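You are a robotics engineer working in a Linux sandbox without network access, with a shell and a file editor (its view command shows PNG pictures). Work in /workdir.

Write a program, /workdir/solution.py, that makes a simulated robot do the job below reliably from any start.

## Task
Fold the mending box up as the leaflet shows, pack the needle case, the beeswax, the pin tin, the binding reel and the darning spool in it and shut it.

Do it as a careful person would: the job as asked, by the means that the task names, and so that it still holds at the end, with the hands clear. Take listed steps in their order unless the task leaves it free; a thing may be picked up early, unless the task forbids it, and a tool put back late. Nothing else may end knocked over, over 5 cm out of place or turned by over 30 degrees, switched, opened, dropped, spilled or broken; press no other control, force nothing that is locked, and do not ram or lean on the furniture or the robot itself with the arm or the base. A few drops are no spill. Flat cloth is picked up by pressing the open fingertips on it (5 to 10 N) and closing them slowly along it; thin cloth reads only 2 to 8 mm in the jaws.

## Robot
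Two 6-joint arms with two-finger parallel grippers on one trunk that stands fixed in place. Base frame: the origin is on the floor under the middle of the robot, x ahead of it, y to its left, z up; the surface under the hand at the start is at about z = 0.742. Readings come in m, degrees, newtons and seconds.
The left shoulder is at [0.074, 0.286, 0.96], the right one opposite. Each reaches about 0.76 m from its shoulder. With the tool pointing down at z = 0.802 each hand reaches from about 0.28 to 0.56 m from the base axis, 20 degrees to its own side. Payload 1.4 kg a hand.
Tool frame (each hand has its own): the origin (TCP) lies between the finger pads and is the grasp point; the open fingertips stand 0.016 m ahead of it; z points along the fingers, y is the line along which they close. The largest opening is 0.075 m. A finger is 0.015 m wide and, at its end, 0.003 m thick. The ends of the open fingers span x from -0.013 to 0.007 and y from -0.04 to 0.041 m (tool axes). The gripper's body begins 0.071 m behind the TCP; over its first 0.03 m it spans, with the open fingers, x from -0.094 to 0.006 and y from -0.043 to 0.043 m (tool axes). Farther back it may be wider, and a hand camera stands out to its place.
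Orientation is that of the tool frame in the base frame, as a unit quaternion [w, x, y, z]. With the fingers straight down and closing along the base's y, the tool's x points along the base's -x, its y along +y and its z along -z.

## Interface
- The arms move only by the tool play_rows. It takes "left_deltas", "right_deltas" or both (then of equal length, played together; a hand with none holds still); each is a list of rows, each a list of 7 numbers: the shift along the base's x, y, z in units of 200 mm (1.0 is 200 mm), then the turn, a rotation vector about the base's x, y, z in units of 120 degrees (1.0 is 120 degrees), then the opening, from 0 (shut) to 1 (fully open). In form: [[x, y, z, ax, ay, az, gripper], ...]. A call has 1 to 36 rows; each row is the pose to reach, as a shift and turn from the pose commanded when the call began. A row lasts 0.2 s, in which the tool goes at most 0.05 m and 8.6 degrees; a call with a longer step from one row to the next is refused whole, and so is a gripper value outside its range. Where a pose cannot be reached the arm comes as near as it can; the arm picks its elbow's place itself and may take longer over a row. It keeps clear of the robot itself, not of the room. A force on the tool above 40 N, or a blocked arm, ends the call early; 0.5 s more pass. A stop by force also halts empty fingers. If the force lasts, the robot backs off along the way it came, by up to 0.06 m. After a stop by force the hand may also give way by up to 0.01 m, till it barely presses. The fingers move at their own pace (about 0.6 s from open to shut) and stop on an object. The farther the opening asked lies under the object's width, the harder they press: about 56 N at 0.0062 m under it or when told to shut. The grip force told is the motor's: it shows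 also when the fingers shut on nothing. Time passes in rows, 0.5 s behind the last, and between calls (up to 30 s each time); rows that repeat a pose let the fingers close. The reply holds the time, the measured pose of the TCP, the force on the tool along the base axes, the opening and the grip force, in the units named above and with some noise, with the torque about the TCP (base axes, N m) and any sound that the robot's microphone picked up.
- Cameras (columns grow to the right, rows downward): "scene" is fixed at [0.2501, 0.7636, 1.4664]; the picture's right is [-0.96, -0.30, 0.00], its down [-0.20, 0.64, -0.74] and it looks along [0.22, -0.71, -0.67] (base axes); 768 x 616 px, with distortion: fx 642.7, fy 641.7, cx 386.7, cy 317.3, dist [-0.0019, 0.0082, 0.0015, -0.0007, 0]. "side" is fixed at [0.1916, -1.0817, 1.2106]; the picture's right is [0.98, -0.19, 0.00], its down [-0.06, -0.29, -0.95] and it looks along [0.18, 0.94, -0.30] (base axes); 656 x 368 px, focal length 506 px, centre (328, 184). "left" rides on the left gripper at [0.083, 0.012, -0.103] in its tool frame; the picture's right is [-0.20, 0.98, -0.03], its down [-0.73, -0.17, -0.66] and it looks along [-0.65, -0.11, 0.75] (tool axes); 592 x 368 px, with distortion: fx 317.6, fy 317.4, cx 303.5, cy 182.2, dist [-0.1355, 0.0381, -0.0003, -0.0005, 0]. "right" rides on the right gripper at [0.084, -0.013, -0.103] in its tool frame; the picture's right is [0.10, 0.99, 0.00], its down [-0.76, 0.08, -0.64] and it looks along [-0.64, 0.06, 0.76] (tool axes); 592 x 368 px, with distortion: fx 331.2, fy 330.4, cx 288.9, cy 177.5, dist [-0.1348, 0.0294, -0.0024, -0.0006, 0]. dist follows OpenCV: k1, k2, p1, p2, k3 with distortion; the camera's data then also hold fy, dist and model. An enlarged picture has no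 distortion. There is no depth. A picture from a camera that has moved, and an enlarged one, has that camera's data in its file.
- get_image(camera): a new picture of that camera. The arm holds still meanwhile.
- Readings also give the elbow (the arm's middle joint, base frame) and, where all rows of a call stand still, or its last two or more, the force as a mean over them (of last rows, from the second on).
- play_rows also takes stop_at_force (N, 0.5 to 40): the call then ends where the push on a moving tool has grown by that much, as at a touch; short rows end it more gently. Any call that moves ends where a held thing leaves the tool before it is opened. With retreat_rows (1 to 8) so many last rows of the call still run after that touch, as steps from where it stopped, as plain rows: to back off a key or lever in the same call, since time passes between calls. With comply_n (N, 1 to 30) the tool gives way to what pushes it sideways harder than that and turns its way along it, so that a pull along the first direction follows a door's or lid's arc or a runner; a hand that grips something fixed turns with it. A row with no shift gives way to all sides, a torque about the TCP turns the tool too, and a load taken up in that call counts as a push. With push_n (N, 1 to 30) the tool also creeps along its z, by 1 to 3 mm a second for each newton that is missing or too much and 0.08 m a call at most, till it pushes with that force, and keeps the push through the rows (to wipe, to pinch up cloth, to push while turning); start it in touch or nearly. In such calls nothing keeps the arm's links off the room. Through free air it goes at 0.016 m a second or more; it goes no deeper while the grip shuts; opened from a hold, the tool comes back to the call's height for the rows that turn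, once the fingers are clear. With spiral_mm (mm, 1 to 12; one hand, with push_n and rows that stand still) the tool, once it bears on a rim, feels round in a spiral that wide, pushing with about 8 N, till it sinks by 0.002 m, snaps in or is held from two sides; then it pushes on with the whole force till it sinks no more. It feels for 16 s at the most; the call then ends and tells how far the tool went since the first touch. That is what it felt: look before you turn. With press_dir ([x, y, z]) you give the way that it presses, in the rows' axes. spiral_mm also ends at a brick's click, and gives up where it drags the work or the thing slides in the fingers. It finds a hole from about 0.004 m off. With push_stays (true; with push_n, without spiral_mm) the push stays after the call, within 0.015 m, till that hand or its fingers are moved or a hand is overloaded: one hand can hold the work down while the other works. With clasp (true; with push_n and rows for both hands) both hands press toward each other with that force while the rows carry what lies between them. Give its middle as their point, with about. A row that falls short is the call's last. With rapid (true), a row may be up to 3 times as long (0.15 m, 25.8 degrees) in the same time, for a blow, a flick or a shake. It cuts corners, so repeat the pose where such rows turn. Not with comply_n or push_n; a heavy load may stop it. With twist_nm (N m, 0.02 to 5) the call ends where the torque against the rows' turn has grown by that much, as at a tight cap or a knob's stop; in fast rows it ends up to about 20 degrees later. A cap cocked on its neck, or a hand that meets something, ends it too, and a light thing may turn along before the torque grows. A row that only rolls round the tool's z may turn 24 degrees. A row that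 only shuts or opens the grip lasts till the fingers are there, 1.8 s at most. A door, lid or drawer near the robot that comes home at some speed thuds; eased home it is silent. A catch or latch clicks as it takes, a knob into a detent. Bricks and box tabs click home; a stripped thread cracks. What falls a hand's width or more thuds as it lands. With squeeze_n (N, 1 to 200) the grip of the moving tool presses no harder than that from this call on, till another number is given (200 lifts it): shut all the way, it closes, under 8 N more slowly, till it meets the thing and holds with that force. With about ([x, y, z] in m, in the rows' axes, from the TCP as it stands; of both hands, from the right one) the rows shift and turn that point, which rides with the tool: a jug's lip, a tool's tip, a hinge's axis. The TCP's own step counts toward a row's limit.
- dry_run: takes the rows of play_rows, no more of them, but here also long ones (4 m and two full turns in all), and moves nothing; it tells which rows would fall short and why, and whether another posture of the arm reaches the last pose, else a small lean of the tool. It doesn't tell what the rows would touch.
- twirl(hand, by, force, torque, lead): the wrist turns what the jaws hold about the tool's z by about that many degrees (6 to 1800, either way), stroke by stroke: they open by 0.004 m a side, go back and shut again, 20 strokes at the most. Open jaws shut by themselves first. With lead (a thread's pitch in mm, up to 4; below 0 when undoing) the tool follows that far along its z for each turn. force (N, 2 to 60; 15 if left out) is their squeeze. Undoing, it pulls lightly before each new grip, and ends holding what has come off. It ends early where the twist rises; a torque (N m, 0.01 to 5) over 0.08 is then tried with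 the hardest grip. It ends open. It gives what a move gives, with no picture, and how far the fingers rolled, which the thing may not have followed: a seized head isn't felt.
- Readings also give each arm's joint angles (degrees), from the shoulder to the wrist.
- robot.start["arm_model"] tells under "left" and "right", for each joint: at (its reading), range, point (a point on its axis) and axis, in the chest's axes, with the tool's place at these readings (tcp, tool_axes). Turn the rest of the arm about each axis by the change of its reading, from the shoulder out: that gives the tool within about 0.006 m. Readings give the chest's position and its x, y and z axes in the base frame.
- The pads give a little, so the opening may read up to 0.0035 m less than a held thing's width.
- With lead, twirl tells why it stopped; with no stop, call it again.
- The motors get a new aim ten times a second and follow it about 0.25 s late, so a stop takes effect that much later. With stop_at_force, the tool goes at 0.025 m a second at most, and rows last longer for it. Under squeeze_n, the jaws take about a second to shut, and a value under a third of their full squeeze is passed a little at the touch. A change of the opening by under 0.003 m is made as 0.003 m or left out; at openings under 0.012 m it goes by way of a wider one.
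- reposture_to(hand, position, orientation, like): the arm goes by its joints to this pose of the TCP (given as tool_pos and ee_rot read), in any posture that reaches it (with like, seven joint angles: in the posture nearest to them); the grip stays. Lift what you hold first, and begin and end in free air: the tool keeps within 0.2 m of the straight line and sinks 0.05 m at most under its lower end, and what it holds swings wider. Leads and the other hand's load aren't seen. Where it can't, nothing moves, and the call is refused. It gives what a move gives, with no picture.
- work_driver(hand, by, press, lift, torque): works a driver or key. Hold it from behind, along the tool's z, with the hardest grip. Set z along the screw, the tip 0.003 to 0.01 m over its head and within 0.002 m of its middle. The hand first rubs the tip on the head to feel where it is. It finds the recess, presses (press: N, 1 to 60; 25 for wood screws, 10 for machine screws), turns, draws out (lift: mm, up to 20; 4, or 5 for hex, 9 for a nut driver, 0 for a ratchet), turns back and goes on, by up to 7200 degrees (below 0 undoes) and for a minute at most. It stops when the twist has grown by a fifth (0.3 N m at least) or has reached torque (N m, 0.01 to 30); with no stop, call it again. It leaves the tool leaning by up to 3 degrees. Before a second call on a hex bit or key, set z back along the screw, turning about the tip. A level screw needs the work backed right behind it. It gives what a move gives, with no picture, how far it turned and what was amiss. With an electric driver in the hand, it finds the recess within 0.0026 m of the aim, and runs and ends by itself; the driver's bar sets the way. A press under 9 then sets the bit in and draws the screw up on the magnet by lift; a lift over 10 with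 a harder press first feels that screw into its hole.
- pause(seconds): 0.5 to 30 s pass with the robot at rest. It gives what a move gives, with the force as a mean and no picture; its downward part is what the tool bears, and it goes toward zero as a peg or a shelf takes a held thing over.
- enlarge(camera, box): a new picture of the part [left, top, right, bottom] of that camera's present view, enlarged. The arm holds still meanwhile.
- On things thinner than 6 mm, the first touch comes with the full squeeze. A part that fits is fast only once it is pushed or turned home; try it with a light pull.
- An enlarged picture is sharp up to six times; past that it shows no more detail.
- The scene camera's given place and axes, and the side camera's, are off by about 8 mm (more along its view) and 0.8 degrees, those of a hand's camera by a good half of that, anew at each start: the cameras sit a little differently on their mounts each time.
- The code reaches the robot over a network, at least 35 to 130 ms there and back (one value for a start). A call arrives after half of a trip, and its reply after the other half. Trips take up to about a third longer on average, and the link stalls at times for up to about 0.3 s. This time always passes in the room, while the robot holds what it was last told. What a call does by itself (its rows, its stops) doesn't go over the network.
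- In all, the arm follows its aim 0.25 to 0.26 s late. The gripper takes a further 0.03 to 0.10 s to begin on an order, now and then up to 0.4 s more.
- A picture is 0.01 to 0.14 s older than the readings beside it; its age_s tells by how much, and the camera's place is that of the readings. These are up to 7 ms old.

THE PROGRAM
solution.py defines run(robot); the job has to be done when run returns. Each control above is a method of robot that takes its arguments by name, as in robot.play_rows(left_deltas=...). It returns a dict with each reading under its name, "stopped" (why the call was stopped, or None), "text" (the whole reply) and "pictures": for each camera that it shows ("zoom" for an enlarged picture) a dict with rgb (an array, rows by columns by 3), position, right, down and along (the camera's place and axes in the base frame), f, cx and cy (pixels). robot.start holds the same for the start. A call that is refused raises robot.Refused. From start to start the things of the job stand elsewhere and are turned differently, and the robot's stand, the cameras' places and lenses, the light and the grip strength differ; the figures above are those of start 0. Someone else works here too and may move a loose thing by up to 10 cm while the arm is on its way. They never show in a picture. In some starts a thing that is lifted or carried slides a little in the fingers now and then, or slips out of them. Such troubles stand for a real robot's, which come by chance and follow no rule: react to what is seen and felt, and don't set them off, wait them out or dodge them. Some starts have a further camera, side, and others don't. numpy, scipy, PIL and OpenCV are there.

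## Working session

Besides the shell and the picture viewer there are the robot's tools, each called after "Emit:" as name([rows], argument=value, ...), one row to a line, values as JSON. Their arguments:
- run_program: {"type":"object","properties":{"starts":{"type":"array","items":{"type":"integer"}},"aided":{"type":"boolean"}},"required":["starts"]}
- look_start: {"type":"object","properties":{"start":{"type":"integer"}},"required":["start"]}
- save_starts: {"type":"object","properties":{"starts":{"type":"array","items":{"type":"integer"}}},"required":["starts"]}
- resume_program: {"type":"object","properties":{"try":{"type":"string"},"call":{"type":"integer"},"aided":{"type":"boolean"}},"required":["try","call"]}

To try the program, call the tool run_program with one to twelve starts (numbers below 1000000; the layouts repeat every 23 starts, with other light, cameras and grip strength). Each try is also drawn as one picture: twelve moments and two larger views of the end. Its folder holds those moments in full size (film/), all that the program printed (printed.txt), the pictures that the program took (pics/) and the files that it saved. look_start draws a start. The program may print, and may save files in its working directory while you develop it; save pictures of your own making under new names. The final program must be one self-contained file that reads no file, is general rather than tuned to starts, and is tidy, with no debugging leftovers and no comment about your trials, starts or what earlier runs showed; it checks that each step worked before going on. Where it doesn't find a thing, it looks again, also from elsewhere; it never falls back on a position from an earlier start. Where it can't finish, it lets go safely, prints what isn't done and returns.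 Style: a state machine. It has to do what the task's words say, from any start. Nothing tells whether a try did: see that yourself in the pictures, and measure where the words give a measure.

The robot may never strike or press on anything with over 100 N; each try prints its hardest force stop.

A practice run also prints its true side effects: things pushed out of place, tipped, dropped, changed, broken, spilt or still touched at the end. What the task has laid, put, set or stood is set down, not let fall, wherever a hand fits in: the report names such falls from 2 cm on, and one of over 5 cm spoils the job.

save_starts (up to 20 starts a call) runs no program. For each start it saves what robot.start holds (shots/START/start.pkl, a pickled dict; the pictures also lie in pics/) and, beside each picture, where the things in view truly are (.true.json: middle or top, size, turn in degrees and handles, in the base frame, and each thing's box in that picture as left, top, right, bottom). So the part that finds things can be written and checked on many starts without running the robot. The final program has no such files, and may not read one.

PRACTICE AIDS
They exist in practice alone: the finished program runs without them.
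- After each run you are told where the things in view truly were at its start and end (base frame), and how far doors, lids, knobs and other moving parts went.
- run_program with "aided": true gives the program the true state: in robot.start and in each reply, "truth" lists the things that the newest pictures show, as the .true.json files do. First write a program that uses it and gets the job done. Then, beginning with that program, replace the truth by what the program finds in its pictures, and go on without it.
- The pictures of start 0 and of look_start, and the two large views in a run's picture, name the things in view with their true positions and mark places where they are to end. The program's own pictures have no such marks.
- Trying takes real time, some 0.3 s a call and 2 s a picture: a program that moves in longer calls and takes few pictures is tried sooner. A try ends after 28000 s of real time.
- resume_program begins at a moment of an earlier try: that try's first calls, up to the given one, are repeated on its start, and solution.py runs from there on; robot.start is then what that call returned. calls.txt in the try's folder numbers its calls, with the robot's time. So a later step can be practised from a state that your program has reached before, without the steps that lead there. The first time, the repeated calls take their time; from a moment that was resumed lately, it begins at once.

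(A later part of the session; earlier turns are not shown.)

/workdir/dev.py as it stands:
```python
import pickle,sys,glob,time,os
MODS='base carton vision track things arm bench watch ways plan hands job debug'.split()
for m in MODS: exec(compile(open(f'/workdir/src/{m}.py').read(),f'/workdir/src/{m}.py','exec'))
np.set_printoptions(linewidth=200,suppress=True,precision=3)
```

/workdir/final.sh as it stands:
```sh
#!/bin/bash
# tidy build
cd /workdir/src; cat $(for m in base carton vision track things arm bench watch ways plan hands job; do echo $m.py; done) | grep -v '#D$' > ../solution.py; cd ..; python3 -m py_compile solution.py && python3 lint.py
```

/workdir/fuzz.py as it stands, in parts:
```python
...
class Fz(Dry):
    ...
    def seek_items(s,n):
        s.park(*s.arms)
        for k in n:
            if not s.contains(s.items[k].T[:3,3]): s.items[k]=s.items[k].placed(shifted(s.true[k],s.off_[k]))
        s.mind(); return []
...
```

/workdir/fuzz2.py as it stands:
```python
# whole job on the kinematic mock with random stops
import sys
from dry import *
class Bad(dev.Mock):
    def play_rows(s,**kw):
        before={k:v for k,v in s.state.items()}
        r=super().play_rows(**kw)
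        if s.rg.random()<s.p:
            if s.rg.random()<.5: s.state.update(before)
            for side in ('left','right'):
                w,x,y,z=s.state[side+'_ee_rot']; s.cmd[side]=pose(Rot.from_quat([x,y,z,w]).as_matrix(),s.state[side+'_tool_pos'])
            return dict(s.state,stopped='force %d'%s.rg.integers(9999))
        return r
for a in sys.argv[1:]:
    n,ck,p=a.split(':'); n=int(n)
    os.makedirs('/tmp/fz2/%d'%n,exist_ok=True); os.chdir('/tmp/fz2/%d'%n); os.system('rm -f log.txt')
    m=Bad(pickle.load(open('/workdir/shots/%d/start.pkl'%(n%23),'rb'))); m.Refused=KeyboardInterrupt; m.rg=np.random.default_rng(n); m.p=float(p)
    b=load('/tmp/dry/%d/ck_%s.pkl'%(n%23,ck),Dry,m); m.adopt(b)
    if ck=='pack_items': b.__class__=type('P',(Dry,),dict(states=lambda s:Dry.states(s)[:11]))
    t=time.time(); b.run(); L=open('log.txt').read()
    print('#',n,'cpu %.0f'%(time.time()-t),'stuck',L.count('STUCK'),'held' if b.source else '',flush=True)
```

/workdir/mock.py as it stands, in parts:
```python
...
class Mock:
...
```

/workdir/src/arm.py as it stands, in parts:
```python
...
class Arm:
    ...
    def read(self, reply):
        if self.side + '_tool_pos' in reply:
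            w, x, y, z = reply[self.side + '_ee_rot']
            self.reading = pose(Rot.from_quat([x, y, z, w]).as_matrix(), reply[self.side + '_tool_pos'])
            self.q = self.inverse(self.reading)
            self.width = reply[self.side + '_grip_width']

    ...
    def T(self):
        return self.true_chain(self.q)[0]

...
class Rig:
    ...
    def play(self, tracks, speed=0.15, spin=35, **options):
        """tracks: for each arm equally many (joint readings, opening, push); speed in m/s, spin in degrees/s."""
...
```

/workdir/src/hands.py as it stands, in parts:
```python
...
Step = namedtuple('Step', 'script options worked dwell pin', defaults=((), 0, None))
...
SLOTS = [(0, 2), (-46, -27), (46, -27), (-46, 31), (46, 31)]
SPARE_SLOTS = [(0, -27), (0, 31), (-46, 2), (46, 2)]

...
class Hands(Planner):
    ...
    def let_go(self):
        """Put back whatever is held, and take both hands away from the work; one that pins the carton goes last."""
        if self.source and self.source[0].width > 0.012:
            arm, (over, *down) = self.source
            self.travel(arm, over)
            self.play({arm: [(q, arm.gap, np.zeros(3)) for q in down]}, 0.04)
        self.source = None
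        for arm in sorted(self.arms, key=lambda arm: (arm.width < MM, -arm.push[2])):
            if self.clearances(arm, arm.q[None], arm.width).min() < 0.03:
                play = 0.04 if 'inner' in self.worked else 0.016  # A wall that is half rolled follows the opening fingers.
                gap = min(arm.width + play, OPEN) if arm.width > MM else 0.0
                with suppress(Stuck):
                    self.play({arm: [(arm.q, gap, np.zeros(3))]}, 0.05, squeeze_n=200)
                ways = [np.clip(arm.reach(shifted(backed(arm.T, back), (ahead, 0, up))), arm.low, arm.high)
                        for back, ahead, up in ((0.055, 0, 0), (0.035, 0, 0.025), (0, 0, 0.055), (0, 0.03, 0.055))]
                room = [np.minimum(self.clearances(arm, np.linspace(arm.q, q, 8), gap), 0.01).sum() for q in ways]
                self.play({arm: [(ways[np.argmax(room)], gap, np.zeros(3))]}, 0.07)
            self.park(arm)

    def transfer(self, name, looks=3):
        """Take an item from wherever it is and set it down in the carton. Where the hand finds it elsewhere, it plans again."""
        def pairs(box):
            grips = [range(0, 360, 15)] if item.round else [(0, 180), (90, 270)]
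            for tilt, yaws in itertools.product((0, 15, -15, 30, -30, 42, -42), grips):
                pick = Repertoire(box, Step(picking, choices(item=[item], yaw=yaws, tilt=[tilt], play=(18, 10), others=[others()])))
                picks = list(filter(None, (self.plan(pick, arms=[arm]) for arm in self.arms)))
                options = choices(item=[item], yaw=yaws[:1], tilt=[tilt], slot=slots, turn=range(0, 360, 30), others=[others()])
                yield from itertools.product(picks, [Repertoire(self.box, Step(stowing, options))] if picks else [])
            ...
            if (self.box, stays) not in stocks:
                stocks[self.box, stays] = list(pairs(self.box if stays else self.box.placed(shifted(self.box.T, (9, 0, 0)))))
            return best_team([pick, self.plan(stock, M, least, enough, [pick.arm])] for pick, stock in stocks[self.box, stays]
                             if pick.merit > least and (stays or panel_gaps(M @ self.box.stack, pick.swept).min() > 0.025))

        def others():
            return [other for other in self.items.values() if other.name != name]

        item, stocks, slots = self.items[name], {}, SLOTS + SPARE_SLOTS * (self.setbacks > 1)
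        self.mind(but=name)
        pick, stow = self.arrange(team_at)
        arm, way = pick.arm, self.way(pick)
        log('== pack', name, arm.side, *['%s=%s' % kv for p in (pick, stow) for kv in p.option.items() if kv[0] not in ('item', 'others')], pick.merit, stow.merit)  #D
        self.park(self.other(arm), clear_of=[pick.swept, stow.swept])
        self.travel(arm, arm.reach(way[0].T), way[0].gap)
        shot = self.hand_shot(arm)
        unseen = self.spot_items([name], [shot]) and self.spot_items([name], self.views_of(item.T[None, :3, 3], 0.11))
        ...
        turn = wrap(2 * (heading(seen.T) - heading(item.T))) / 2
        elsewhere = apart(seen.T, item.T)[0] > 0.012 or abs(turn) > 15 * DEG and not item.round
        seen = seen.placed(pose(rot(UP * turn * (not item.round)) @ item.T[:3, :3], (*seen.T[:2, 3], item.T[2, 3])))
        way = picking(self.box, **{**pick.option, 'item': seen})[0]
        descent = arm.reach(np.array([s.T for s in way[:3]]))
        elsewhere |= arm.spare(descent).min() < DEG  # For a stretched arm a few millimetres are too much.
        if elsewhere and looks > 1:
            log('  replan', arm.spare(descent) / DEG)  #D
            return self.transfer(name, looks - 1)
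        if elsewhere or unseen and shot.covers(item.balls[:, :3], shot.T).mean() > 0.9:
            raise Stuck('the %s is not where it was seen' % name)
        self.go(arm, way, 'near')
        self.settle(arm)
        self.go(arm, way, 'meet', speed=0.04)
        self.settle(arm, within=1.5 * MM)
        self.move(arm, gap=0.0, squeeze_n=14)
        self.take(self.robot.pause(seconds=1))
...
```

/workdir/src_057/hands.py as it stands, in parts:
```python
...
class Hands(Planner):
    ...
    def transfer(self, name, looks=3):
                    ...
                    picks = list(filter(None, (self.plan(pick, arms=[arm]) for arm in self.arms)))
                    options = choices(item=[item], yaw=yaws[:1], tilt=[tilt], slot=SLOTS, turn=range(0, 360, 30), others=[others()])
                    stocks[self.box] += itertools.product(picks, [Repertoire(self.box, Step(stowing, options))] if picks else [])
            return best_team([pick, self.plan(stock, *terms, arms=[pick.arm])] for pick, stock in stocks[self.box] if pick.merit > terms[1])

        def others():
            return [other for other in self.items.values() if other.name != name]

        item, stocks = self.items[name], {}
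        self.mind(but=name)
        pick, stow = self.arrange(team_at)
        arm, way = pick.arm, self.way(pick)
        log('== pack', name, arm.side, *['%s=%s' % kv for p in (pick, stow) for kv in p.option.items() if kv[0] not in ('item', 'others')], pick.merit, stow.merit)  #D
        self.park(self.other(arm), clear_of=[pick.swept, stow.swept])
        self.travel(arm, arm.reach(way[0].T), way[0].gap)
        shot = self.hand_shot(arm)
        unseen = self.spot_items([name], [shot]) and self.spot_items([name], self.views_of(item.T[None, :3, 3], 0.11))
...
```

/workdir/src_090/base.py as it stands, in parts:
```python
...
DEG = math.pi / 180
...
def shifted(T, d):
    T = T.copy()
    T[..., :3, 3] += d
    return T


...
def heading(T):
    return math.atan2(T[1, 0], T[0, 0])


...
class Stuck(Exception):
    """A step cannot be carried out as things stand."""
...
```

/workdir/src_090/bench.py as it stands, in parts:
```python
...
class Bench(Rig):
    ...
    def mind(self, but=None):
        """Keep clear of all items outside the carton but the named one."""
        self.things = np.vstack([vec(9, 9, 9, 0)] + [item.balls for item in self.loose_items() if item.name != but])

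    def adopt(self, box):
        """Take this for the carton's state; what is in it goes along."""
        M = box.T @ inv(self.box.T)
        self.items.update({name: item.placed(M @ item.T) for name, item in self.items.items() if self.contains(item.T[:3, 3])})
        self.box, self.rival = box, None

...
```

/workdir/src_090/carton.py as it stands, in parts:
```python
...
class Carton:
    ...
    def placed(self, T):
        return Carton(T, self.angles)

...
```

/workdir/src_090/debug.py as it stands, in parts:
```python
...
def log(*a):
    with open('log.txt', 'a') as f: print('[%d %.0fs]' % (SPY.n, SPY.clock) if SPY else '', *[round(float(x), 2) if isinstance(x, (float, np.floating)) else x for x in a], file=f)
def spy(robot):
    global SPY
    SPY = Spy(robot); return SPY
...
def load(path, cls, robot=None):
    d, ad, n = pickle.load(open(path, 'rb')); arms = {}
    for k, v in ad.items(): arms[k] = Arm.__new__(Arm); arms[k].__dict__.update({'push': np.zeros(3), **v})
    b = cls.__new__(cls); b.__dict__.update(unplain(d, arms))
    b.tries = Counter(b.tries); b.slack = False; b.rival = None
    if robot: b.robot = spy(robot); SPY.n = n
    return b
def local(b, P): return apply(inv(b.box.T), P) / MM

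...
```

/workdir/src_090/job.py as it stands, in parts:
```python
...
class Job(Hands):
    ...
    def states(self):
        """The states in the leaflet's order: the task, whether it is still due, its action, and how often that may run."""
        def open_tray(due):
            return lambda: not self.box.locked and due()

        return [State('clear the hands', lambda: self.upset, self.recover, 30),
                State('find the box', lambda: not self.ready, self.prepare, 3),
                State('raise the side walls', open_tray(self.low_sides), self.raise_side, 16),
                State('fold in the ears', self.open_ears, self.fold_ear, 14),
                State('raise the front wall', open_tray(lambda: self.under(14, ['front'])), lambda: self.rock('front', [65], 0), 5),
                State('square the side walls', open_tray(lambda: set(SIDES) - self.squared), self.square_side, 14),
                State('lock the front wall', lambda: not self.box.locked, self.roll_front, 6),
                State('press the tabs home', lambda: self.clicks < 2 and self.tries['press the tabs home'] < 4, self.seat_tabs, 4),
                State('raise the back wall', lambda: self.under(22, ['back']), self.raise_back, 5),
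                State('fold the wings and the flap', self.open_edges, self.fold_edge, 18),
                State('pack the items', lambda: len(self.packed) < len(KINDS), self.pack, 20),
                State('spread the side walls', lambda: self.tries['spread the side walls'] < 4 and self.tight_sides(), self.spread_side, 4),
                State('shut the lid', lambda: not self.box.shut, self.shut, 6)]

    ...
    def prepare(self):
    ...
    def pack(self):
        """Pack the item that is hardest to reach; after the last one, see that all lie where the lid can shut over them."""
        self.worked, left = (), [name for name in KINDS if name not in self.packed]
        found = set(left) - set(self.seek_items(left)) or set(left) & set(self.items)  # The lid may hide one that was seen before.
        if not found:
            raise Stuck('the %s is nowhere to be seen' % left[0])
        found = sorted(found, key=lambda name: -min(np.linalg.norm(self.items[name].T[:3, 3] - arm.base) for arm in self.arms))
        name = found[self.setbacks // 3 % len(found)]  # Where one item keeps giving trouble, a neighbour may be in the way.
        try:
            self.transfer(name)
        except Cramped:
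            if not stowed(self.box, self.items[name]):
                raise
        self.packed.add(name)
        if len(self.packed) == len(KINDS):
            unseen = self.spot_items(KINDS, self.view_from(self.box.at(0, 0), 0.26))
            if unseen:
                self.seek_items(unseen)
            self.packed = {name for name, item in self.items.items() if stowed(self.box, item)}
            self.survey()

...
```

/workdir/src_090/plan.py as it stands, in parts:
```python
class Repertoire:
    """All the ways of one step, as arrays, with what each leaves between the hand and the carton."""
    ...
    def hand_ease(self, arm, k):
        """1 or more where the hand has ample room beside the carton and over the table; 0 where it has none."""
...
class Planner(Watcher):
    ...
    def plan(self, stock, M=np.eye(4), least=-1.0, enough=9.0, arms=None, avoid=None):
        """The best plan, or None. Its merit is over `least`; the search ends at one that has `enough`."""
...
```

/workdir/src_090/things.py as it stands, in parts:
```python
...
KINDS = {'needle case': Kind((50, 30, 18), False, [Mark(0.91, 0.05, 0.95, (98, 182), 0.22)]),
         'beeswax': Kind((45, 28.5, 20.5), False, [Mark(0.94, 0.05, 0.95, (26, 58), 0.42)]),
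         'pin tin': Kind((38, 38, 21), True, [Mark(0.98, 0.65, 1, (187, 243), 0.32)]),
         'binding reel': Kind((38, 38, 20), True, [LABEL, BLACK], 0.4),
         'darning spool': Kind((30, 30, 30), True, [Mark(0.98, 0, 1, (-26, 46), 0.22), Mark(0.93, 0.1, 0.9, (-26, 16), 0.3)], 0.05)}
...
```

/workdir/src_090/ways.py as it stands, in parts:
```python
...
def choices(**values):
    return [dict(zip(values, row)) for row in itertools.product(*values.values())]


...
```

View /workdir/runs/094_start358/film.png

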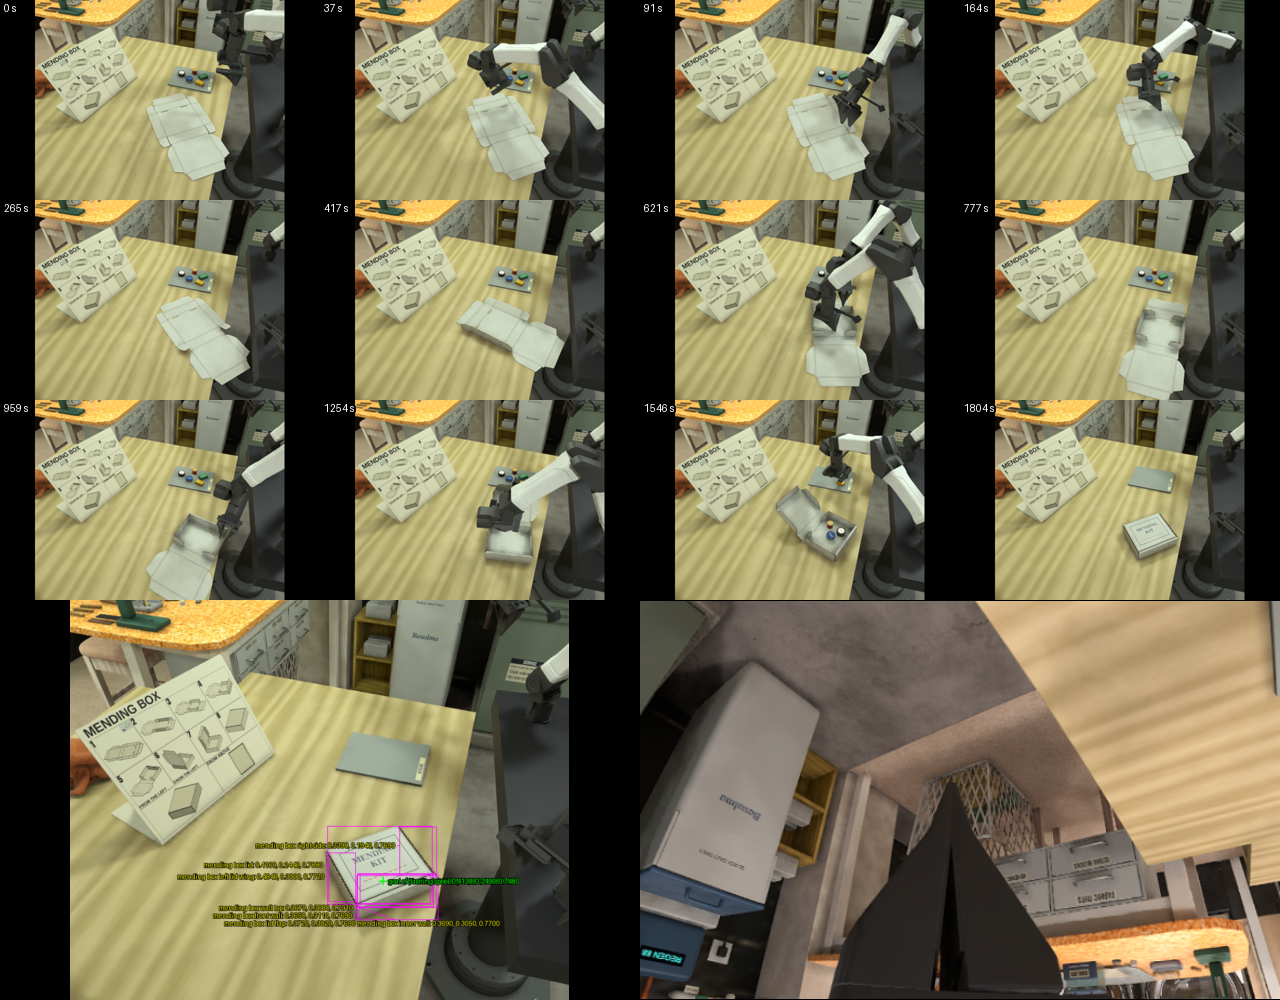

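```bash
cd /workdir && python3 - <<'E'
p='src/hands.py'; s=open(p).read()
a="self.play({arm: [(arm.q, gap, np.zeros(3))]}, 0.05, squeeze_n=200)"; assert s.count(a)==1; s=s.replace(a,"self.play({arm: [(arm.q, gap, np.zeros(3))]}, 0.05)")
a="self.play({arm: [(ways[np.argmax(room)], gap, np.zeros(3))]}, 0.07)"; assert s.count(a)==1; s=s.replace(a,"self.play({arm: [(ways[np.argmax(room)], gap, np.zeros(3))]}, 0.07, squeeze_n=200)")
open(p,'w').write(s)
E
for n in 7 9 14 15 40; do echo "--- $n"; sed -n '/SAVED pack_items/,$p' /tmp/fz2/$n/log.txt | grep -v "SAVED\|grip" | sed 's/play=.* slot/slot/; s/pack the items //' | cut -c1-110 | uniq -f2; done
```

```text
--- 7
[350 0s] == pack binding reel left yaw=120 tilt=-30 slot=(0, 2) turn=0 0.89 0.9
[359 18s] STUCK the move was cut short: force 1314
[364 33s] == pack binding reel left yaw=120 tilt=-30 slot=(-46, 31) turn=300 0.83 0.87
[376 54s] STUCK the move was cut short: force 7969
[379 59s] == pack darning spool left yaw=75 tilt=0 slot=(46, 2) turn=330 0.96 0.98
[386 69s] STUCK the move was cut short: force 9689
[391 81s] == pack pin tin left yaw=45 tilt=0 slot=(46, 2) turn=270 0.92 1.0
[404 107s] == pack darning spool left yaw=75 tilt=0 slot=(0, 2) turn=0 0.96 1.0
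[405 107s] STUCK the move was cut short: force 5982
[405 107s] == pack darning spool left yaw=75 tilt=0 slot=(0, 2) turn=330 0.96 0.97
[418 135s] == pack needle case left yaw=180 tilt=-15 slot=(-46, -27) turn=0 0.93 0.93
[431 161s] place [  0.3    0.44 -73.5 ] -0.8 0.0 0.06
[431 161s] STUCK there is no room for the hands
[431 161s] place [  0.3    0.44 -73.5 ] -0.8 0.0 0.06
[431 161s] STUCK there is no room for the hands
[431 161s] place [  0.3    0.44 -73.5 ] -0.8 0.0 0.06
[431 161s] STUCK there is no room for the hands
[431 161s] == pack binding reel left yaw=15 tilt=-15 slot=(-46, 31) turn=330 0.9 0.83
[444 180s] place [  0.3    0.44 -73.5 ] -0.8 0.0 0.06
[444 180s] STUCK there is no room for the hands
[444 180s] place [  0.3    0.44 -73.5 ] -0.8 0.0 0.06
[444 180s] STUCK there is no room for the hands
[444 180s] place [  0.3    0.44 -73.5 ] -0.8 0.0 0.06
[444 180s] STUCK there is no room for the hands
[444 180s] place [  0.3    0.44 -73.5 ] -0.8 0.0 0.06
[444 180s] STUCK there is no room for the hands
[445 180s] END | TRUE None None None 
--- 9
[351 0s] == pack pin tin right yaw=180 tilt=-15 slot=(46, -27) turn=0 0.93 0.95
[362 16s] STUCK the move was cut short: force 7481
[364 18s] STUCK clear the hands the move was cut short: force 4848
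[365 23s] == pack pin tin right yaw=90 tilt=0 slot=(46, 2) turn=60 0.96 0.96
[378 53s] == pack darning spool right yaw=15 tilt=-30 slot=(0, 2) turn=0 0.89 0.9
[391 81s] == pack needle case right yaw=0 tilt=-30 slot=(-46, -27) turn=0 0.89 0.79
[404 108s] == pack binding reel left yaw=135 tilt=-30 slot=(-46, 31) turn=180 0.76 0.9
[417 131s] STUCK the move was cut short: force 5771
[418 135s] place [  0.3   0.2 -82. ] -0.8 0.0 0.06
[418 135s] STUCK there is no room for the hands
[418 135s] place [  0.3   0.2 -82. ] -0.8 0.0 0.06
[418 135s] STUCK there is no room for the hands
[418 135s] place [  0.3   0.2 -82. ] -0.8 0.0 0.06
[418 135s] STUCK there is no room for the hands
[418 135s] place [  0.3   0.2 -82. ] -0.8 0.0 0.06
[418 135s] STUCK there is no room for the hands
[418 135s] place [  0.3   0.2 -82. ] -0.8 0.0 0.06
[418 135s] STUCK there is no room for the hands
[418 135s] place [  0.3   0.2 -82. ] -0.8 0.0 0.06
[418 135s] STUCK there is no room for the hands
[418 135s] place [  0.3   0.2 -82. ] -0.8 0.0 0.06
[418 135s] STUCK there is no room for the hands
[419 135s] END | TRUE None None None 
--- 14
[330 0s] == pack needle case right yaw=270 tilt=-15 slot=(46, -27) turn=210 0.78 0.85
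[343 25s] == pack beeswax right yaw=180 tilt=-30 slot=(46, 31) turn=0 0.89 0.89
[356 51s] == pack binding reel left yaw=15 tilt=-42 slot=(-46, 31) turn=300 0.42 0.78
[361 59s] STUCK the move was cut short: force 265
[363 62s] STUCK clear the hands the move was cut short: force 8712
[364 68s] == pack binding reel right yaw=90 tilt=-42 slot=(-46, 2) turn=300 0.84 0.75
[377 94s] == pack pin tin left yaw=90 tilt=-42 slot=(0, 2) turn=180 0.52 0.44
[390 122s] place [  0.34   0.2  -88.5 ] -0.8 0.0 0.08
[390 122s] STUCK there is no room for the hands
[390 122s] place [  0.34   0.2  -88.5 ] -0.8 0.0 0.08
[390 122s] STUCK there is no room for the hands
[390 122s] place [  0.34   0.2  -88.5 ] -0.8 0.0 0.08
[390 122s] STUCK there is no room for the hands
[390 122s] place [  0.34   0.2  -88.5 ] -0.8 0.0 0.08
[390 122s] STUCK there is no room for the hands
[390 122s] place [  0.34   0.2  -88.5 ] -0.8 0.0 0.08
[390 122s] STUCK there is no room for the hands
[390 122s] place [  0.34   0.2  -88.5 ] -0.8 0.0 0.08
[390 122s] STUCK there is no room for the hands
[390 122s] place [  0.34   0.2  -88.5 ] -0.8 0.0 0.08
[390 122s] STUCK there is no room for the hands
[391 122s] END | TRUE None None None 
--- 15
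[332 0s] == pack needle case right yaw=0 tilt=-42 slot=(46, -27) turn=0 0.67 0.38
[345 26s] place [  0.34   0.28 -91.5 ] 0.66 2.83 0.03
[345 26s] == carrying left panel=sideL along=-40 angle=0 skew=0 flip=-1 1.0
[349 33s] STUCK the move was cut short: force 3264
[352 38s] place [  0.36   0.26 -99.  ] 0.64 3.73 0.04
[352 38s] == carrying left panel=sideR along=-40 angle=0 skew=0 flip=1 0.98
[360 52s] == pack beeswax right yaw=0 tilt=-30 slot=(46, 31) turn=330 0.84 0.71
[373 73s] STUCK the move was cut short: force 3897
[374 79s] == pack darning spool left yaw=330 tilt=-30 slot=(-46, 31) turn=330 0.88 0.88
[382 95s] STUCK the move was cut short: force 9363
[387 109s] == pack darning spool left yaw=330 tilt=-30 slot=(-46, 2) turn=300 0.79 0.85
[400 133s] == pack binding reel left yaw=90 tilt=-30 slot=(0, 2) turn=180 0.89 0.48
[413 161s] place [  0.36   0.26 -99.  ] -0.8 0.0 0.04
[413 161s] STUCK there is no room for the hands
[413 161s] place [  0.36   0.26 -99.  ] -0.8 0.0 0.04
[413 161s] STUCK there is no room for the hands
[413 161s] place [  0.36   0.26 -99.  ] -0.8 0.0 0.04
[413 161s] STUCK there is no room for the hands
[413 161s] place [  0.36   0.26 -99.  ] -0.8 0.0 0.04
[413 161s] STUCK there is no room for the hands
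[413 161s] place [  0.36   0.26 -99.  ] -0.8 0.0 0.04
[413 161s] STUCK there is no room for the hands
[413 161s] place [  0.36   0.26 -99.  ] -0.8 0.0 0.04
[413 161s] STUCK there is no room for the hands
[413 161s] place [  0.36   0.26 -99.  ] -0.8 0.0 0.04
[413 161s] STUCK there is no room for the hands
[414 161s] END | TRUE None None None 
--- 40
[308 721s] == pack beeswax right yaw=0 tilt=0 slot=(46, 31) turn=0 0.94 0.98
[321 748s] == pack pin tin right yaw=90 tilt=-15 slot=(-46, 31) turn=0 0.93 0.95
[334 773s] == pack binding reel right yaw=285 tilt=0 slot=(0, 2) turn=240 0.96 0.4
[347 796s] place [  0.34   0.08 -58.5 ] -0.8 0.0 0.03
[347 796s] STUCK there is no room for the hands
[347 796s] place [  0.34   0.08 -58.5 ] -0.8 0.0 0.03
[347 796s] STUCK there is no room for the hands
[347 796s] place [  0.34   0.08 -58.5 ] -0.8 0.0 0.03
[347 796s] STUCK there is no room for the hands
[347 796s] place [  0.34   0.08 -58.5 ] -0.8 0.0 0.03
[347 796s] STUCK there is no room for the hands
[347 796s] place [  0.34   0.08 -58.5 ] -0.8 0.0 0.03
[347 796s] STUCK there is no room for the hands
[347 796s] place [  0.34   0.08 -58.5 ] -0.8 0.0 0.03
[347 796s] STUCK there is no room for the hands
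[347 796s] place [  0.34   0.08 -58.5 ] -0.8 0.0 0.03
[347 796s] STUCK there is no room for the hands
[348 796s] END | TRUE None None None 
```

```bash
cd /workdir && cat > t26.py <<'E'
from dry import *
os.chdir('/tmp'); m=dev.Mock(pickle.load(open('/workdir/shots/17/start.pkl','rb')))
b=load('/tmp/fz2/40/ck_stuck347.pkl',Dry,m); m.adopt(b); b.setbacks=0
print(b.packed,b.box.T[:3,3],heading(b.box.T)/DEG,{k:round(v) for k,v in b.box.angles.items()})
for k,i in b.items.items(): print(k,i.T[:3,3],local(b,i.T[:3,3]),heading(i.T)/DEG)
for name in set(KINDS)-b.packed:
  item=b.items[name]; b.mind(but=name); others=[o for o in b.items.values() if o.name!=name]
  for box in (b.box,b.box.placed(shifted(b.box.T,(9,0,0)))):
    for tilt,yaws in itertools.product((0,15,-15,30,-30,42,-42),[range(0,360,15)] if item.round else [(0,180),(90,270)]):
      pick=Repertoire(box,Step(picking,choices(item=[item],yaw=yaws,tilt=[tilt],play=(18,10),others=[others])))
      ps=[b.plan(pick,arms=[a]) for a in b.arms]
      st=Repertoire(b.box,Step(stowing,choices(item=[item],yaw=yaws[:1],tilt=[tilt],slot=SLOTS,turn=range(0,360,30),others=[others])))
      if any(ps): print(name,box is b.box,tilt,yaws[0],[p and round(p.merit,2) for p in ps],len(st.ways),[(lambda p:p and round(p.merit,2))(b.plan(st,arms=[a])) for a in b.arms],max([round(st.hand_ease(b.left,k),2) for k in range(len(st.ways))]+[-9]))
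E
python3 t26.py | sed 's/np.float64//g'; grep -v "SAVED\|grip" /tmp/fz2/40/log.txt | cut -c1-130 | sed -n '/rolling/,/== pack/p' | head -30
```

```text
{'pin tin', 'binding reel', 'beeswax'} [0.34  0.08  0.747] -58.49999999999997 {'sideL': 87, 'sideR': 87, 'earL': 89, 'earR': 89, 'rearL': 89, 'rearR': 89, 'front': 90, 'top': 45, 'inner': 38, 'back': 37, 'lid': 0, 'wingL': 88, 'wingR': 100, 'flap': 60}
needle case [ 0.351 -0.123  0.755] [178.833 -96.688   7.5  ] -152.0
beeswax [0.39  0.057 0.748] [46.  31.   1.5] -58.49999999999997
pin tin [0.342 0.135 0.748] [-46.   31.    1.5] -58.49999999999997
binding reel [0.342 0.081 0.748] [0.  2.  1.5] -178.5
darning spool [ 0.366 -0.196  0.755] [ 248.914 -122.041    7.5  ] -109.0
darning spool True 0 0 [None, (0.96)] 24 [None, None] -1.96
darning spool True 15 0 [None, (0.93)] 24 [None, None] -1.0
darning spool True -15 0 [None, (0.93)] 24 [None, None] -1.55
darning spool True 30 0 [None, (0.89)] 17 [None, None] -2.92
darning spool True -30 0 [(0.89), (0.89)] 24 [None, None] -2.0
darning spool True 42 0 [None, (0.48)] 13 [None, None] -2.76
darning spool True -42 0 [(0.85), (0.85)] 24 [None, None] -1.54
darning spool False 0 0 [None, (0.96)] 24 [None, None] -1.96
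darning spool False 15 0 [None, (0.93)] 24 [None, None] -1.0
darning spool False -15 0 [None, (0.93)] 24 [None, None] -1.55
darning spool False 30 0 [None, (0.89)] 17 [None, None] -2.92
darning spool False -30 0 [(0.89), (0.89)] 24 [None, None] -2.0
darning spool False 42 0 [None, (0.48)] 13 [None, None] -2.76
darning spool False -42 0 [(0.85), (0.85)] 24 [None, None] -1.54
needle case True 0 0 [(0.96), (0.96)] 24 [None, None] -1.96
needle case True 0 90 [None, (0.81)] 17 [None, None] -1.56
needle case True 15 0 [(0.93), (0.93)] 24 [None, None] -0.49
needle case True 15 90 [None, (0.78)] 14 [None, None] -2.59
needle case True -15 0 [(0.93), (0.93)] 24 [None, None] -1.49
needle case True -15 90 [(0.78), (0.78)] 19 [None, None] -1.49
needle case True 30 0 [(0.89), None] 14 [None, None] -2.85
needle case True 30 90 [None, (-0.08)] 8 [None, None] -2.89
needle case True -30 0 [(0.89), (0.89)] 24 [None, None] -2.0
needle case True -30 90 [(0.74), (0.74)] 14 [None, None] -2.05
needle case True -42 0 [(0.67), (0.85)] 24 [None, None] -1.07
needle case True -42 90 [None, (0.7)] 14 [None, None] -1.6
needle case False 0 0 [(0.96), (0.96)] 24 [None, None] -1.96
needle case False 0 90 [None, (0.81)] 17 [None, None] -1.56
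needle case False 15 0 [(0.93), (0.93)] 24 [None, None] -0.49
needle case False 15 90 [None, (0.78)] 14 [None, None] -2.59
needle case False -15 0 [(0.93), (0.93)] 24 [None, None] -1.49
needle case False -15 90 [(0.78), (0.78)] 19 [None, None] -1.49
needle case False 30 0 [(0.89), None] 14 [None, None] -2.85
needle case False 30 90 [None, (0.74)] 8 [None, None] -2.89
needle case False -30 0 [(0.89), (0.89)] 24 [None, None] -2.0
needle case False -30 90 [(0.74), (0.74)] 14 [None, None] -2.05
needle case False 42 90 [None, (0.33)] 8 [None, None] -2.24
needle case False -42 0 [(0.67), (0.85)] 24 [None, None] -1.07
needle case False -42 90 [(0.7), (0.7)] 14 [None, None] -1.6
[198 465s] == rolling right x=-30 skew=0 flip=-1 tilt=30 0.65
[214 485s] STUCK lock the front wall the move was cut short: force 7964
[220 499s] == seating left x=0 force=22 skew=0 roll=90 0.93
[225 515s] place [  0.38   0.16 -28.5 ] 0.57 5.83 0.08
[225 515s] == carrying left panel=sideL along=40 angle=0 skew=0 flip=1 1.0
[233 535s] == rocking left crease=back side=sideL along=40 skew=38 flip=-1 angle=84 0.74
[235 539s] STUCK raise the back wall the move was cut short: force 7924
[238 544s] == rocking left crease=back side=sideL along=40 skew=38 flip=-1 angle=90 0.63
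[248 575s] == edge_fold left panel=wingL along=-40 skew=-30 flip=-1 twist=35 sink=0 angle=100 0.76
[257 591s] == edge_fold left panel=flap along=-40 skew=30 flip=-1 twist=35 sink=0 angle=108 0.76
[267 624s] place [  0.34   0.12 -58.5 ] 0.62 5.46 0.06
[267 624s] == carrying left panel=sideL along=0 angle=0 skew=0 flip=-1 1.0
[271 630s] STUCK fold the wings and the flap the move was cut short: force 8954
[274 636s] place [  0.34   0.1  -43.5 ] 0.63 4.46 0.04
[274 636s] == carrying left panel=sideR along=0 angle=0 skew=0 flip=1 0.98
[282 653s] == edge_fold right panel=wingL along=-40 skew=15 flip=-1 twist=35 sink=0 angle=150 0.7
[292 687s] place [  0.34   0.08 -58.5 ] 0.66 2.41 0.03
[292 687s] == carrying left panel=sideL along=0 angle=0 skew=0 flip=-1 1.0
[300 701s] == edge_fold right panel=wingR along=40 skew=-15 flip=1 twist=35 sink=0 angle=100 0.82
[305 714s] STUCK fold the wings and the flap the move was cut short: force 1045
[308 721s] == pack beeswax right yaw=0 tilt=0 play=18 yaw=0 tilt=0 slot=(46, 31) turn=0 0.94 0.98
```

```bash
cd /workdir && python3 - <<'E'
p='src/hands.py'; s=open(p).read()
for a,b in (("def transfer(self, name, looks=3):","def transfer(self, name, slots, looks=3):"),
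 ("item, stocks, slots = self.items[name], {}, SLOTS + SPARE_SLOTS * (self.setbacks > 1)","item, stocks = self.items[name], {}"),
 ("self.transfer(name, looks - 1)","self.transfer(name, slots, looks - 1)"),
 ("SPARE_SLOTS = [(0, -27), (0, 31), (-46, 2), (46, 2)]","SPARE_SLOTS = [(0, -27), (0, 31), (-46, 2), (46, 2)]  # Each blocks two of the others.")):
    assert s.count(a)==1,a; s=s.replace(a,b)
open(p,'w').write(s)
p='src/job.py'; s=open(p).read()
a='''            self.transfer(name)
        except Cramped:
'''
b='''            self.transfer(name, SLOTS + SPARE_SLOTS * (self.tries[name] > 1))
        except Cramped:
            self.tries[name] += 1
'''
assert s.count(a)==1; open(p,'w').write(s.replace(a,b))
E
cat > src/e5.py <<'E'

def glance(b, *arms):
    if b.source: raise Stuck('injected')
Job.glance = glance
_picking = picking
ONLY = [90]
def picking(box, item, yaw, tilt, play, others):
    way, cost = _picking(box, item, yaw, tilt, play, others)
    return way, cost + 2 * (yaw % 180 != ONLY[0])
def run(robot):
    b = Job(spy(robot)); b.prepare()
    for k, only in enumerate((90, 0, 90, 90)):
        ONLY[0] = only
        try: b.seek_items(['needle case']); b.transfer('needle case', SLOTS)
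        except Stuck as e: log('STUCK', e)
        if k == 3:
            log('CONTROL: old release'); play = b.play
            b.play = lambda tracks, speed=0.15, *a, **kw: play(tracks, speed, *a, **dict(kw, **(dict(squeeze_n=200) if speed == 0.05 else {})))
        b.let_go(); log('let go')
E
./build.sh e5
(timeout 200 python3 fuzz2.py 7:pack_items:0.06 2:pack_items:0.06 9:pack_items:0.04 > /tmp/fz_a.txt 2>&1 & timeout 200 python3 fuzz2.py 14:pack_items:0.04 15:pack_items:0.04 6:pack_items:0.06 > /tmp/fz_b.txt 2>&1; wait); cat /tmp/fz_a.txt /tmp/fz_b.txt | grep -v "cut short"
```

```text
The box is folded, packed and shut.
# 7 cpu 7 stuck 6 
The box is folded, packed and shut.
# 2 cpu 116 stuck 12 
The box is folded, packed and shut.
# 14 cpu 4 stuck 2 
The box is folded, packed and shut.
# 15 cpu 37 stuck 5 
The box is folded, packed and shut.
# 6 cpu 5 stuck 4 
```

Emit:
run_program(starts=[358,435])

```text
start 358: the program ran to its end; ended at 302 s after 174 calls; force stops 0; side effects: pb needles broken; picture: runs/095_start358/film.png
truly, at the start (base frame, m): mending box middle [0.473, 0.153, 0.747], turned 33.0 degrees; needle case middle [0.399, -0.18, 0.763], turned 40.0 degrees; mending box inside top [0.472, 0.155, 0.748], turned 33.0 degrees; beeswax middle [0.412, -0.118, 0.764], turned -23.0 degrees; pin tin middle [0.474, -0.137, 0.764], turned -2.0 degrees; binding reel middle [0.525, -0.177, 0.764], turned -115.0 degrees; darning spool middle [0.453, -0.211, 0.768], turned -62.0 degrees; mending box left side middle [0.378, 0.091, 0.747], turned to 0.0 degrees (shut 90.0, open 0.0); mending box left back ear middle [0.325, 0.173, 0.747], turned to 0.0 degrees (shut 90.0, open 0.0); mending box left front ear middle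 [0.434, 0.007, 0.747], turned to -0.0 degrees (shut 90.0, open 0.0); mending box left lid wing middle [0.28, 0.259, 0.747], turned to 0.0 degrees (shut 90.0, open 0.0); notions board middle [0.459, -0.164, 0.75], turned -94.0 degrees; mending box back wall middle [0.419, 0.235, 0.747], turned to -0.0 degrees (shut 90.0, open 0.0); mending box front wall middle [0.527, 0.071, 0.747], turned to -0.0 degrees (shut 90.0, open 0.0); mending box wall top middle [0.541, 0.051, 0.747], turned to -0.0 degrees (shut 90.0, open 0.0); mending box lid middle [0.368, 0.313, 0.747], turned to -0.0 degrees (shut 90.0, open 0.0)
truly, at the end (base frame, m): mending box middle [0.435, 0.142, 0.747], turned 27.0 degrees; needle case middle [0.4, -0.179, 0.763], turned 42.0 degrees; mending box inside top [0.434, 0.144, 0.748], turned 27.0 degrees; beeswax middle [0.412, -0.118, 0.764], turned -23.0 degrees; pin tin middle [0.474, -0.137, 0.764], turned -2.0 degrees; binding reel middle [0.525, -0.177, 0.764], turned -115.0 degrees; darning spool middle [0.453, -0.211, 0.768], turned -62.0 degrees; mending box lid flap middle [0.308, 0.391, 0.747], turned to 0.0 degrees (shut 90.0, open 0.0); mending box left lid wing middle [0.255, 0.268, 0.747], turned to 0.0 degrees (shut 90.0, open 0.0); mending box lid middle [0.348, 0.312, 0.747], turned to -0.0 degrees (shut 90.0, open 0.0); mending box right lid wing middle [0.439, 0.362, 0.747], turned to 0.0 degrees (shut 90.0, open 0.0); mending box left back ear middle [0.29, 0.178, 0.747], turned to 0.0 degrees (shut 90.0, open 0.0); mending box back wall middle [0.39, 0.23, 0.747], turned to 0.0 degrees (shut 90.0, open 0.0)
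truly, parts that move: mending box left side turns from 90 (shut) to 0 (open) degrees: 0 at the start, 0 to 0 on the way, 0 at the end; mending box left back ear turns from 90 (shut) to 0 (open) degrees: 0 at the start, 0 to 0 on the way, 0 at the end; mending box left front ear turns from 90 (shut) to 0 (open) degrees: -0 at the start, -0 to -0 on the way, 0 at the end; mending box left lid wing turns from 90 (shut) to 0 (open) degrees: 0 at the start, 0 to 0 on the way, 0 at the end; mending box back wall turns from 90 (shut) to 0 (open) degrees: -0 at the start, -0 to -0 on the way, 0 at the end; mending box front wall turns from 90 (shut) to 0 (open) degrees: -0 at the start, -0 to -0 on the way, 0 at the end; mending box wall top turns from 90 (shut) to 0 (open) degrees: -0 at the start, -0 to -0 on the way, 0 at the end; mending box lid turns from 90 (shut) to 0 (open) degrees: -0 at the start, -0 to -0 on the way, -0 at the end

start 435: the program ran to its end; ended at 313 s after 188 calls; force stops 0; side effects: pb needles broken; picture: runs/095_start435/film.png
truly, at the start (base frame, m): mending box middle [0.307, 0.326, 0.74], turned -86.0 degrees; needle case middle [0.523, -0.055, 0.757], turned 166.0 degrees; mending box inside top [0.309, 0.326, 0.741], turned -86.0 degrees; beeswax middle [0.425, -0.105, 0.757], turned 150.0 degrees; pin tin middle [0.404, -0.001, 0.758], turned 119.0 degrees; binding reel middle [0.428, 0.043, 0.756], turned -106.0 degrees; darning spool middle [0.508, -0.005, 0.762], turned -179.0 degrees; mending box right side middle [0.314, 0.213, 0.74], turned to 0.0 degrees (shut 90.0, open 0.0); mending box right back ear middle [0.412, 0.219, 0.74], turned to 0.0 degrees (shut 90.0, open 0.0); mending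 box right front ear middle [0.214, 0.206, 0.74], turned to -0.0 degrees (shut 90.0, open 0.0); mending box back wall middle [0.405, 0.332, 0.74], turned to -0.0 degrees (shut 90.0, open 0.0); mending box front wall middle [0.209, 0.319, 0.74], turned to -0.0 degrees (shut 90.0, open 0.0); mending box wall top middle [0.184, 0.317, 0.74], turned to -0.0 degrees (shut 90.0, open 0.0); mending box right lid wing middle [0.507, 0.235, 0.74], turned to 0.0 degrees (shut 90.0, open 0.0); mending box inner wall middle [0.16, 0.316, 0.74], turned to 0.0 degrees (shut 90.0, open 0.0); mending box lid middle [0.498, 0.338, 0.74], turned to 0.0 degrees (shut 90.0, open 0.0)
truly, at the end (base frame, m): mending box middle [0.298, 0.294, 0.74], turned -82.0 degrees; needle case middle [0.462, -0.039, 0.757], turned 167.0 degrees; mending box inside top [0.3, 0.295, 0.741], turned -82.0 degrees; beeswax middle [0.425, -0.105, 0.757], turned 150.0 degrees; pin tin middle [0.404, -0.001, 0.758], turned 119.0 degrees; binding reel middle [0.428, 0.043, 0.756], turned -106.0 degrees; darning spool middle [0.508, -0.005, 0.762], turned -179.0 degrees; mending box left front ear middle [0.183, 0.392, 0.74], turned to 0.0 degrees (shut 90.0, open 0.0); mending box left side middle [0.282, 0.406, 0.74], turned to 0.0 degrees (shut 90.0, open 0.0); mending box front wall middle [0.201, 0.28, 0.74], turned to 0.0 degrees (shut 90.0, open 0.0); mending box wall top middle [0.176, 0.277, 0.74], turned to -0.0 degrees (shut 90.0, open 0.0); mending box inner wall middle [0.152, 0.273, 0.74], turned to -0.0 degrees (shut 90.0, open 0.0); mending box left back ear middle [0.378, 0.42, 0.74], turned to 0.0 degrees (shut 90.0, open 0.0); mending box back wall middle [0.396, 0.309, 0.74], turned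 to 0.0 degrees (shut 90.0, open 0.0); mending box right front ear middle [0.216, 0.168, 0.74], turned to 0.0 degrees (shut 90.0, open 0.0); mending box left lid wing middle [0.475, 0.425, 0.74], turned to 0.0 degrees (shut 90.0, open 0.0)
truly, parts that move: mending box right side turns from 90 (shut) to 0 (open) degrees: 0 at the start, 0 to 0 on the way, 0 at the end; mending box right back ear turns from 90 (shut) to 0 (open) degrees: 0 at the start, 0 to 0 on the way, 0 at the end; mending box right front ear turns from 90 (shut) to 0 (open) degrees: -0 at the start, -0 to -0 on the way, 0 at the end; mending box back wall turns from 90 (shut) to 0 (open) degrees: -0 at the start, -0 to -0 on the way, 0 at the end; mending box front wall turns from 90 (shut) to 0 (open) degrees: -0 at the start, -0 to -0 on the way, 0 at the end; mending box wall top turns from 90 (shut) to 0 (open) degrees: -0 at the start, -0 to -0 on the way, -0 at the end; mending box right lid wing turns from 90 (shut) to 0 (open) degrees: 0 at the start, 0 to 0 on the way, 0 at the end; mending box inner wall turns from 90 (shut) to 0 (open) degrees: 0 at the start, 0 to 0 on the way, -0 at the end
```

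```bash
cd /workdir && for d in $(ls -dt runs/*_start* | head -2); do echo $d; grep "== pack\|grip\|STUCK\|REPLY\|CONTROL\|let go" $d/log.txt | cut -c1-120; done
```

```text
runs/095_start435
[74 112s] == pack needle case right yaw=90 tilt=-42 play=18 yaw=90 tilt=-42 slot=(46, -27) turn=240 0.71 0.76
[76 133s] == pack needle case right yaw=270 tilt=-42 play=18 yaw=90 tilt=-42 slot=(46, -27) turn=240 0.71 0.76
[104 170s] == pack needle case right yaw=90 tilt=-42 play=10 yaw=90 tilt=-42 slot=(46, -27) turn=240 -0.02 0.76
[112 184s]   grip 48.5 [50.52 30.31 18.19]
[114 188s] STUCK injected
[119 200s] let go
[121 200s] == pack needle case left yaw=0 tilt=-15 play=18 yaw=0 tilt=-15 slot=(0, 2) turn=0 0.95 0.95
[135 218s]   grip 28.4 [50.31 30.19 18.11]
[137 224s] STUCK injected
[142 237s] let go
[154 252s] == pack needle case right yaw=90 tilt=-42 play=10 yaw=90 tilt=-42 slot=(0, 2) turn=240 0.19 0.76
[162 265s]   grip 47.9 [51.03 30.62 18.37]
[164 270s] STUCK injected
[169 282s] let go
[171 282s] == pack needle case right yaw=90 tilt=-42 play=18 yaw=90 tilt=-42 slot=(0, 2) turn=240 0.46 0.76
[181 297s]   grip 47.9 [50.36 30.22 18.13]
[183 301s] STUCK injected
[183 301s] CONTROL: old release
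[186 307s]   REPLY ['heard: crack']
[188 313s] let go
runs/095_start358
[90 151s] == pack needle case right yaw=270 tilt=-15 play=18 yaw=90 tilt=-15 slot=(-46, -27) turn=90 0.46 0.38
[98 166s]   grip 48.0 [50.38 30.23 18.14]
[100 172s] STUCK injected
[105 186s] let go
[107 186s] == pack needle case right yaw=180 tilt=-30 play=18 yaw=0 tilt=-30 slot=(0, 2) turn=180 0.9 0.9
[118 201s]   grip 28.5 [50.16 30.09 18.06]
[120 205s] STUCK injected
[125 217s] let go
[127 217s] == pack needle case right yaw=270 tilt=-15 play=18 yaw=90 tilt=-15 slot=(-46, -27) turn=90 0.35 0.38
[134 232s]   grip 47.8 [50.45 30.27 18.16]
[136 237s] STUCK injected
[141 252s] let go
[156 272s] == pack needle case right yaw=90 tilt=15 play=18 yaw=90 tilt=15 slot=(-46, -27) turn=0 0.25 0.95
[167 288s]   grip 48.0 [50.78 30.47 18.28]
[169 291s] STUCK injected
[169 291s] CONTROL: old release
[172 298s]   REPLY ['heard: crack']
[174 302s] let go
```

```bash
cd /workdir && ./final.sh && cp solution.py solution_096.py && rm -rf src_096 && cp -r src src_096 && diff solution_090.py solution.py; ls -d runs/*_start3[6-9]? runs/*_start4?? | sed 's/.*start//' | sort -u | tr '\n' ' '; (nohup timeout 400 python3 fuzz2.py 9:pack_items:0.04 > /tmp/fz_a.txt 2>&1 &)
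```

```text
2514 lines; longest 140 ; >140: 0
WORD start  1538 start = P[(P @ (R[:, 2] + ahead / 3)).argmax()]
WORD start  1539 P = P[(start - P) @ inward < depth] - start
WORD start  1540 return pose(R, edge + depth * inward - start - (P @ ahead).max() * ahead)
WORD start  1929 node = start = np.unravel_index(np.linalg.norm((PLACES - here) / (0.02, 0.02, 7.5), axis=3).argmin()
WORD start  1947 route = [places[node]] if best > -0.8 and node == start and math.dist(places[node], here) > 4 * MM e
954c954
<         self.source = None  # while an item is held: the arm, and the way by which it was picked up
---
>         self.source = None  # while an item is held: the arm, and the postures in which it came down to it
1983c1983
< SPARE_SLOTS = [(0, -27), (0, 31), (-46, 2), (46, 2)]
---
> SPARE_SLOTS = [(0, -27), (0, 31), (-46, 2), (46, 2)]  # Each blocks two of the others.
2155,2157c2155,2157
<             arm, way = self.source
<             self.travel(arm, arm.reach(way[0].T))
<             self.move(arm, way[2].T)
---
>             arm, (over, *down) = self.source
>             self.travel(arm, over)
>             self.play({arm: [(q, arm.gap, np.zeros(3)) for q in down]}, 0.04)
2164c2164
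<                     self.play({arm: [(arm.q, gap, np.zeros(3))]}, 0.05, squeeze_n=200)
---
>                     self.play({arm: [(arm.q, gap, np.zeros(3))]}, 0.05)
2168c2168
<                 self.play({arm: [(ways[np.argmax(room)], gap, np.zeros(3))]}, 0.07)
---
>                 self.play({arm: [(ways[np.argmax(room)], gap, np.zeros(3))]}, 0.07, squeeze_n=200)
2171c2171
<     def transfer(self, name, looks=3):
---
>     def transfer(self, name, slots, looks=3):
2192c2192
<         item, stocks, slots = self.items[name], {}, SLOTS + SPARE_SLOTS * (self.setbacks > 1)
---
>         item, stocks = self.items[name], {}
2204,2207d2203
<         if elsewhere and looks > 1:
<             return self.transfer(name, looks - 1)
<         if elsewhere or unseen and shot.covers(item.balls[:, :3], shot.T).mean() > 0.9:
<             raise Stuck('the %s has been moved' % name)
2209a2206,2211
>         descent = arm.reach(np.array([s.T for s in way[:3]]))
>         elsewhere |= arm.spare(descent).min() < DEG  # For a stretched arm a few millimetres are too much.
>         if elsewhere and looks > 1:
>             return self.transfer(name, slots, looks - 1)
>         if elsewhere or unseen and shot.covers(item.balls[:, :3], shot.T).mean() > 0.9:
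>             raise Stuck('the %s is not where it was seen' % name)
2218c2220
<         self.source = arm, way
---
>         self.source = arm, descent
2478c2480
<             self.transfer(name)
---
>             self.transfer(name, SLOTS + SPARE_SLOTS * (self.tries[name] > 1))
2479a2482
>             self.tries[name] += 1
360 427 429 435 
```

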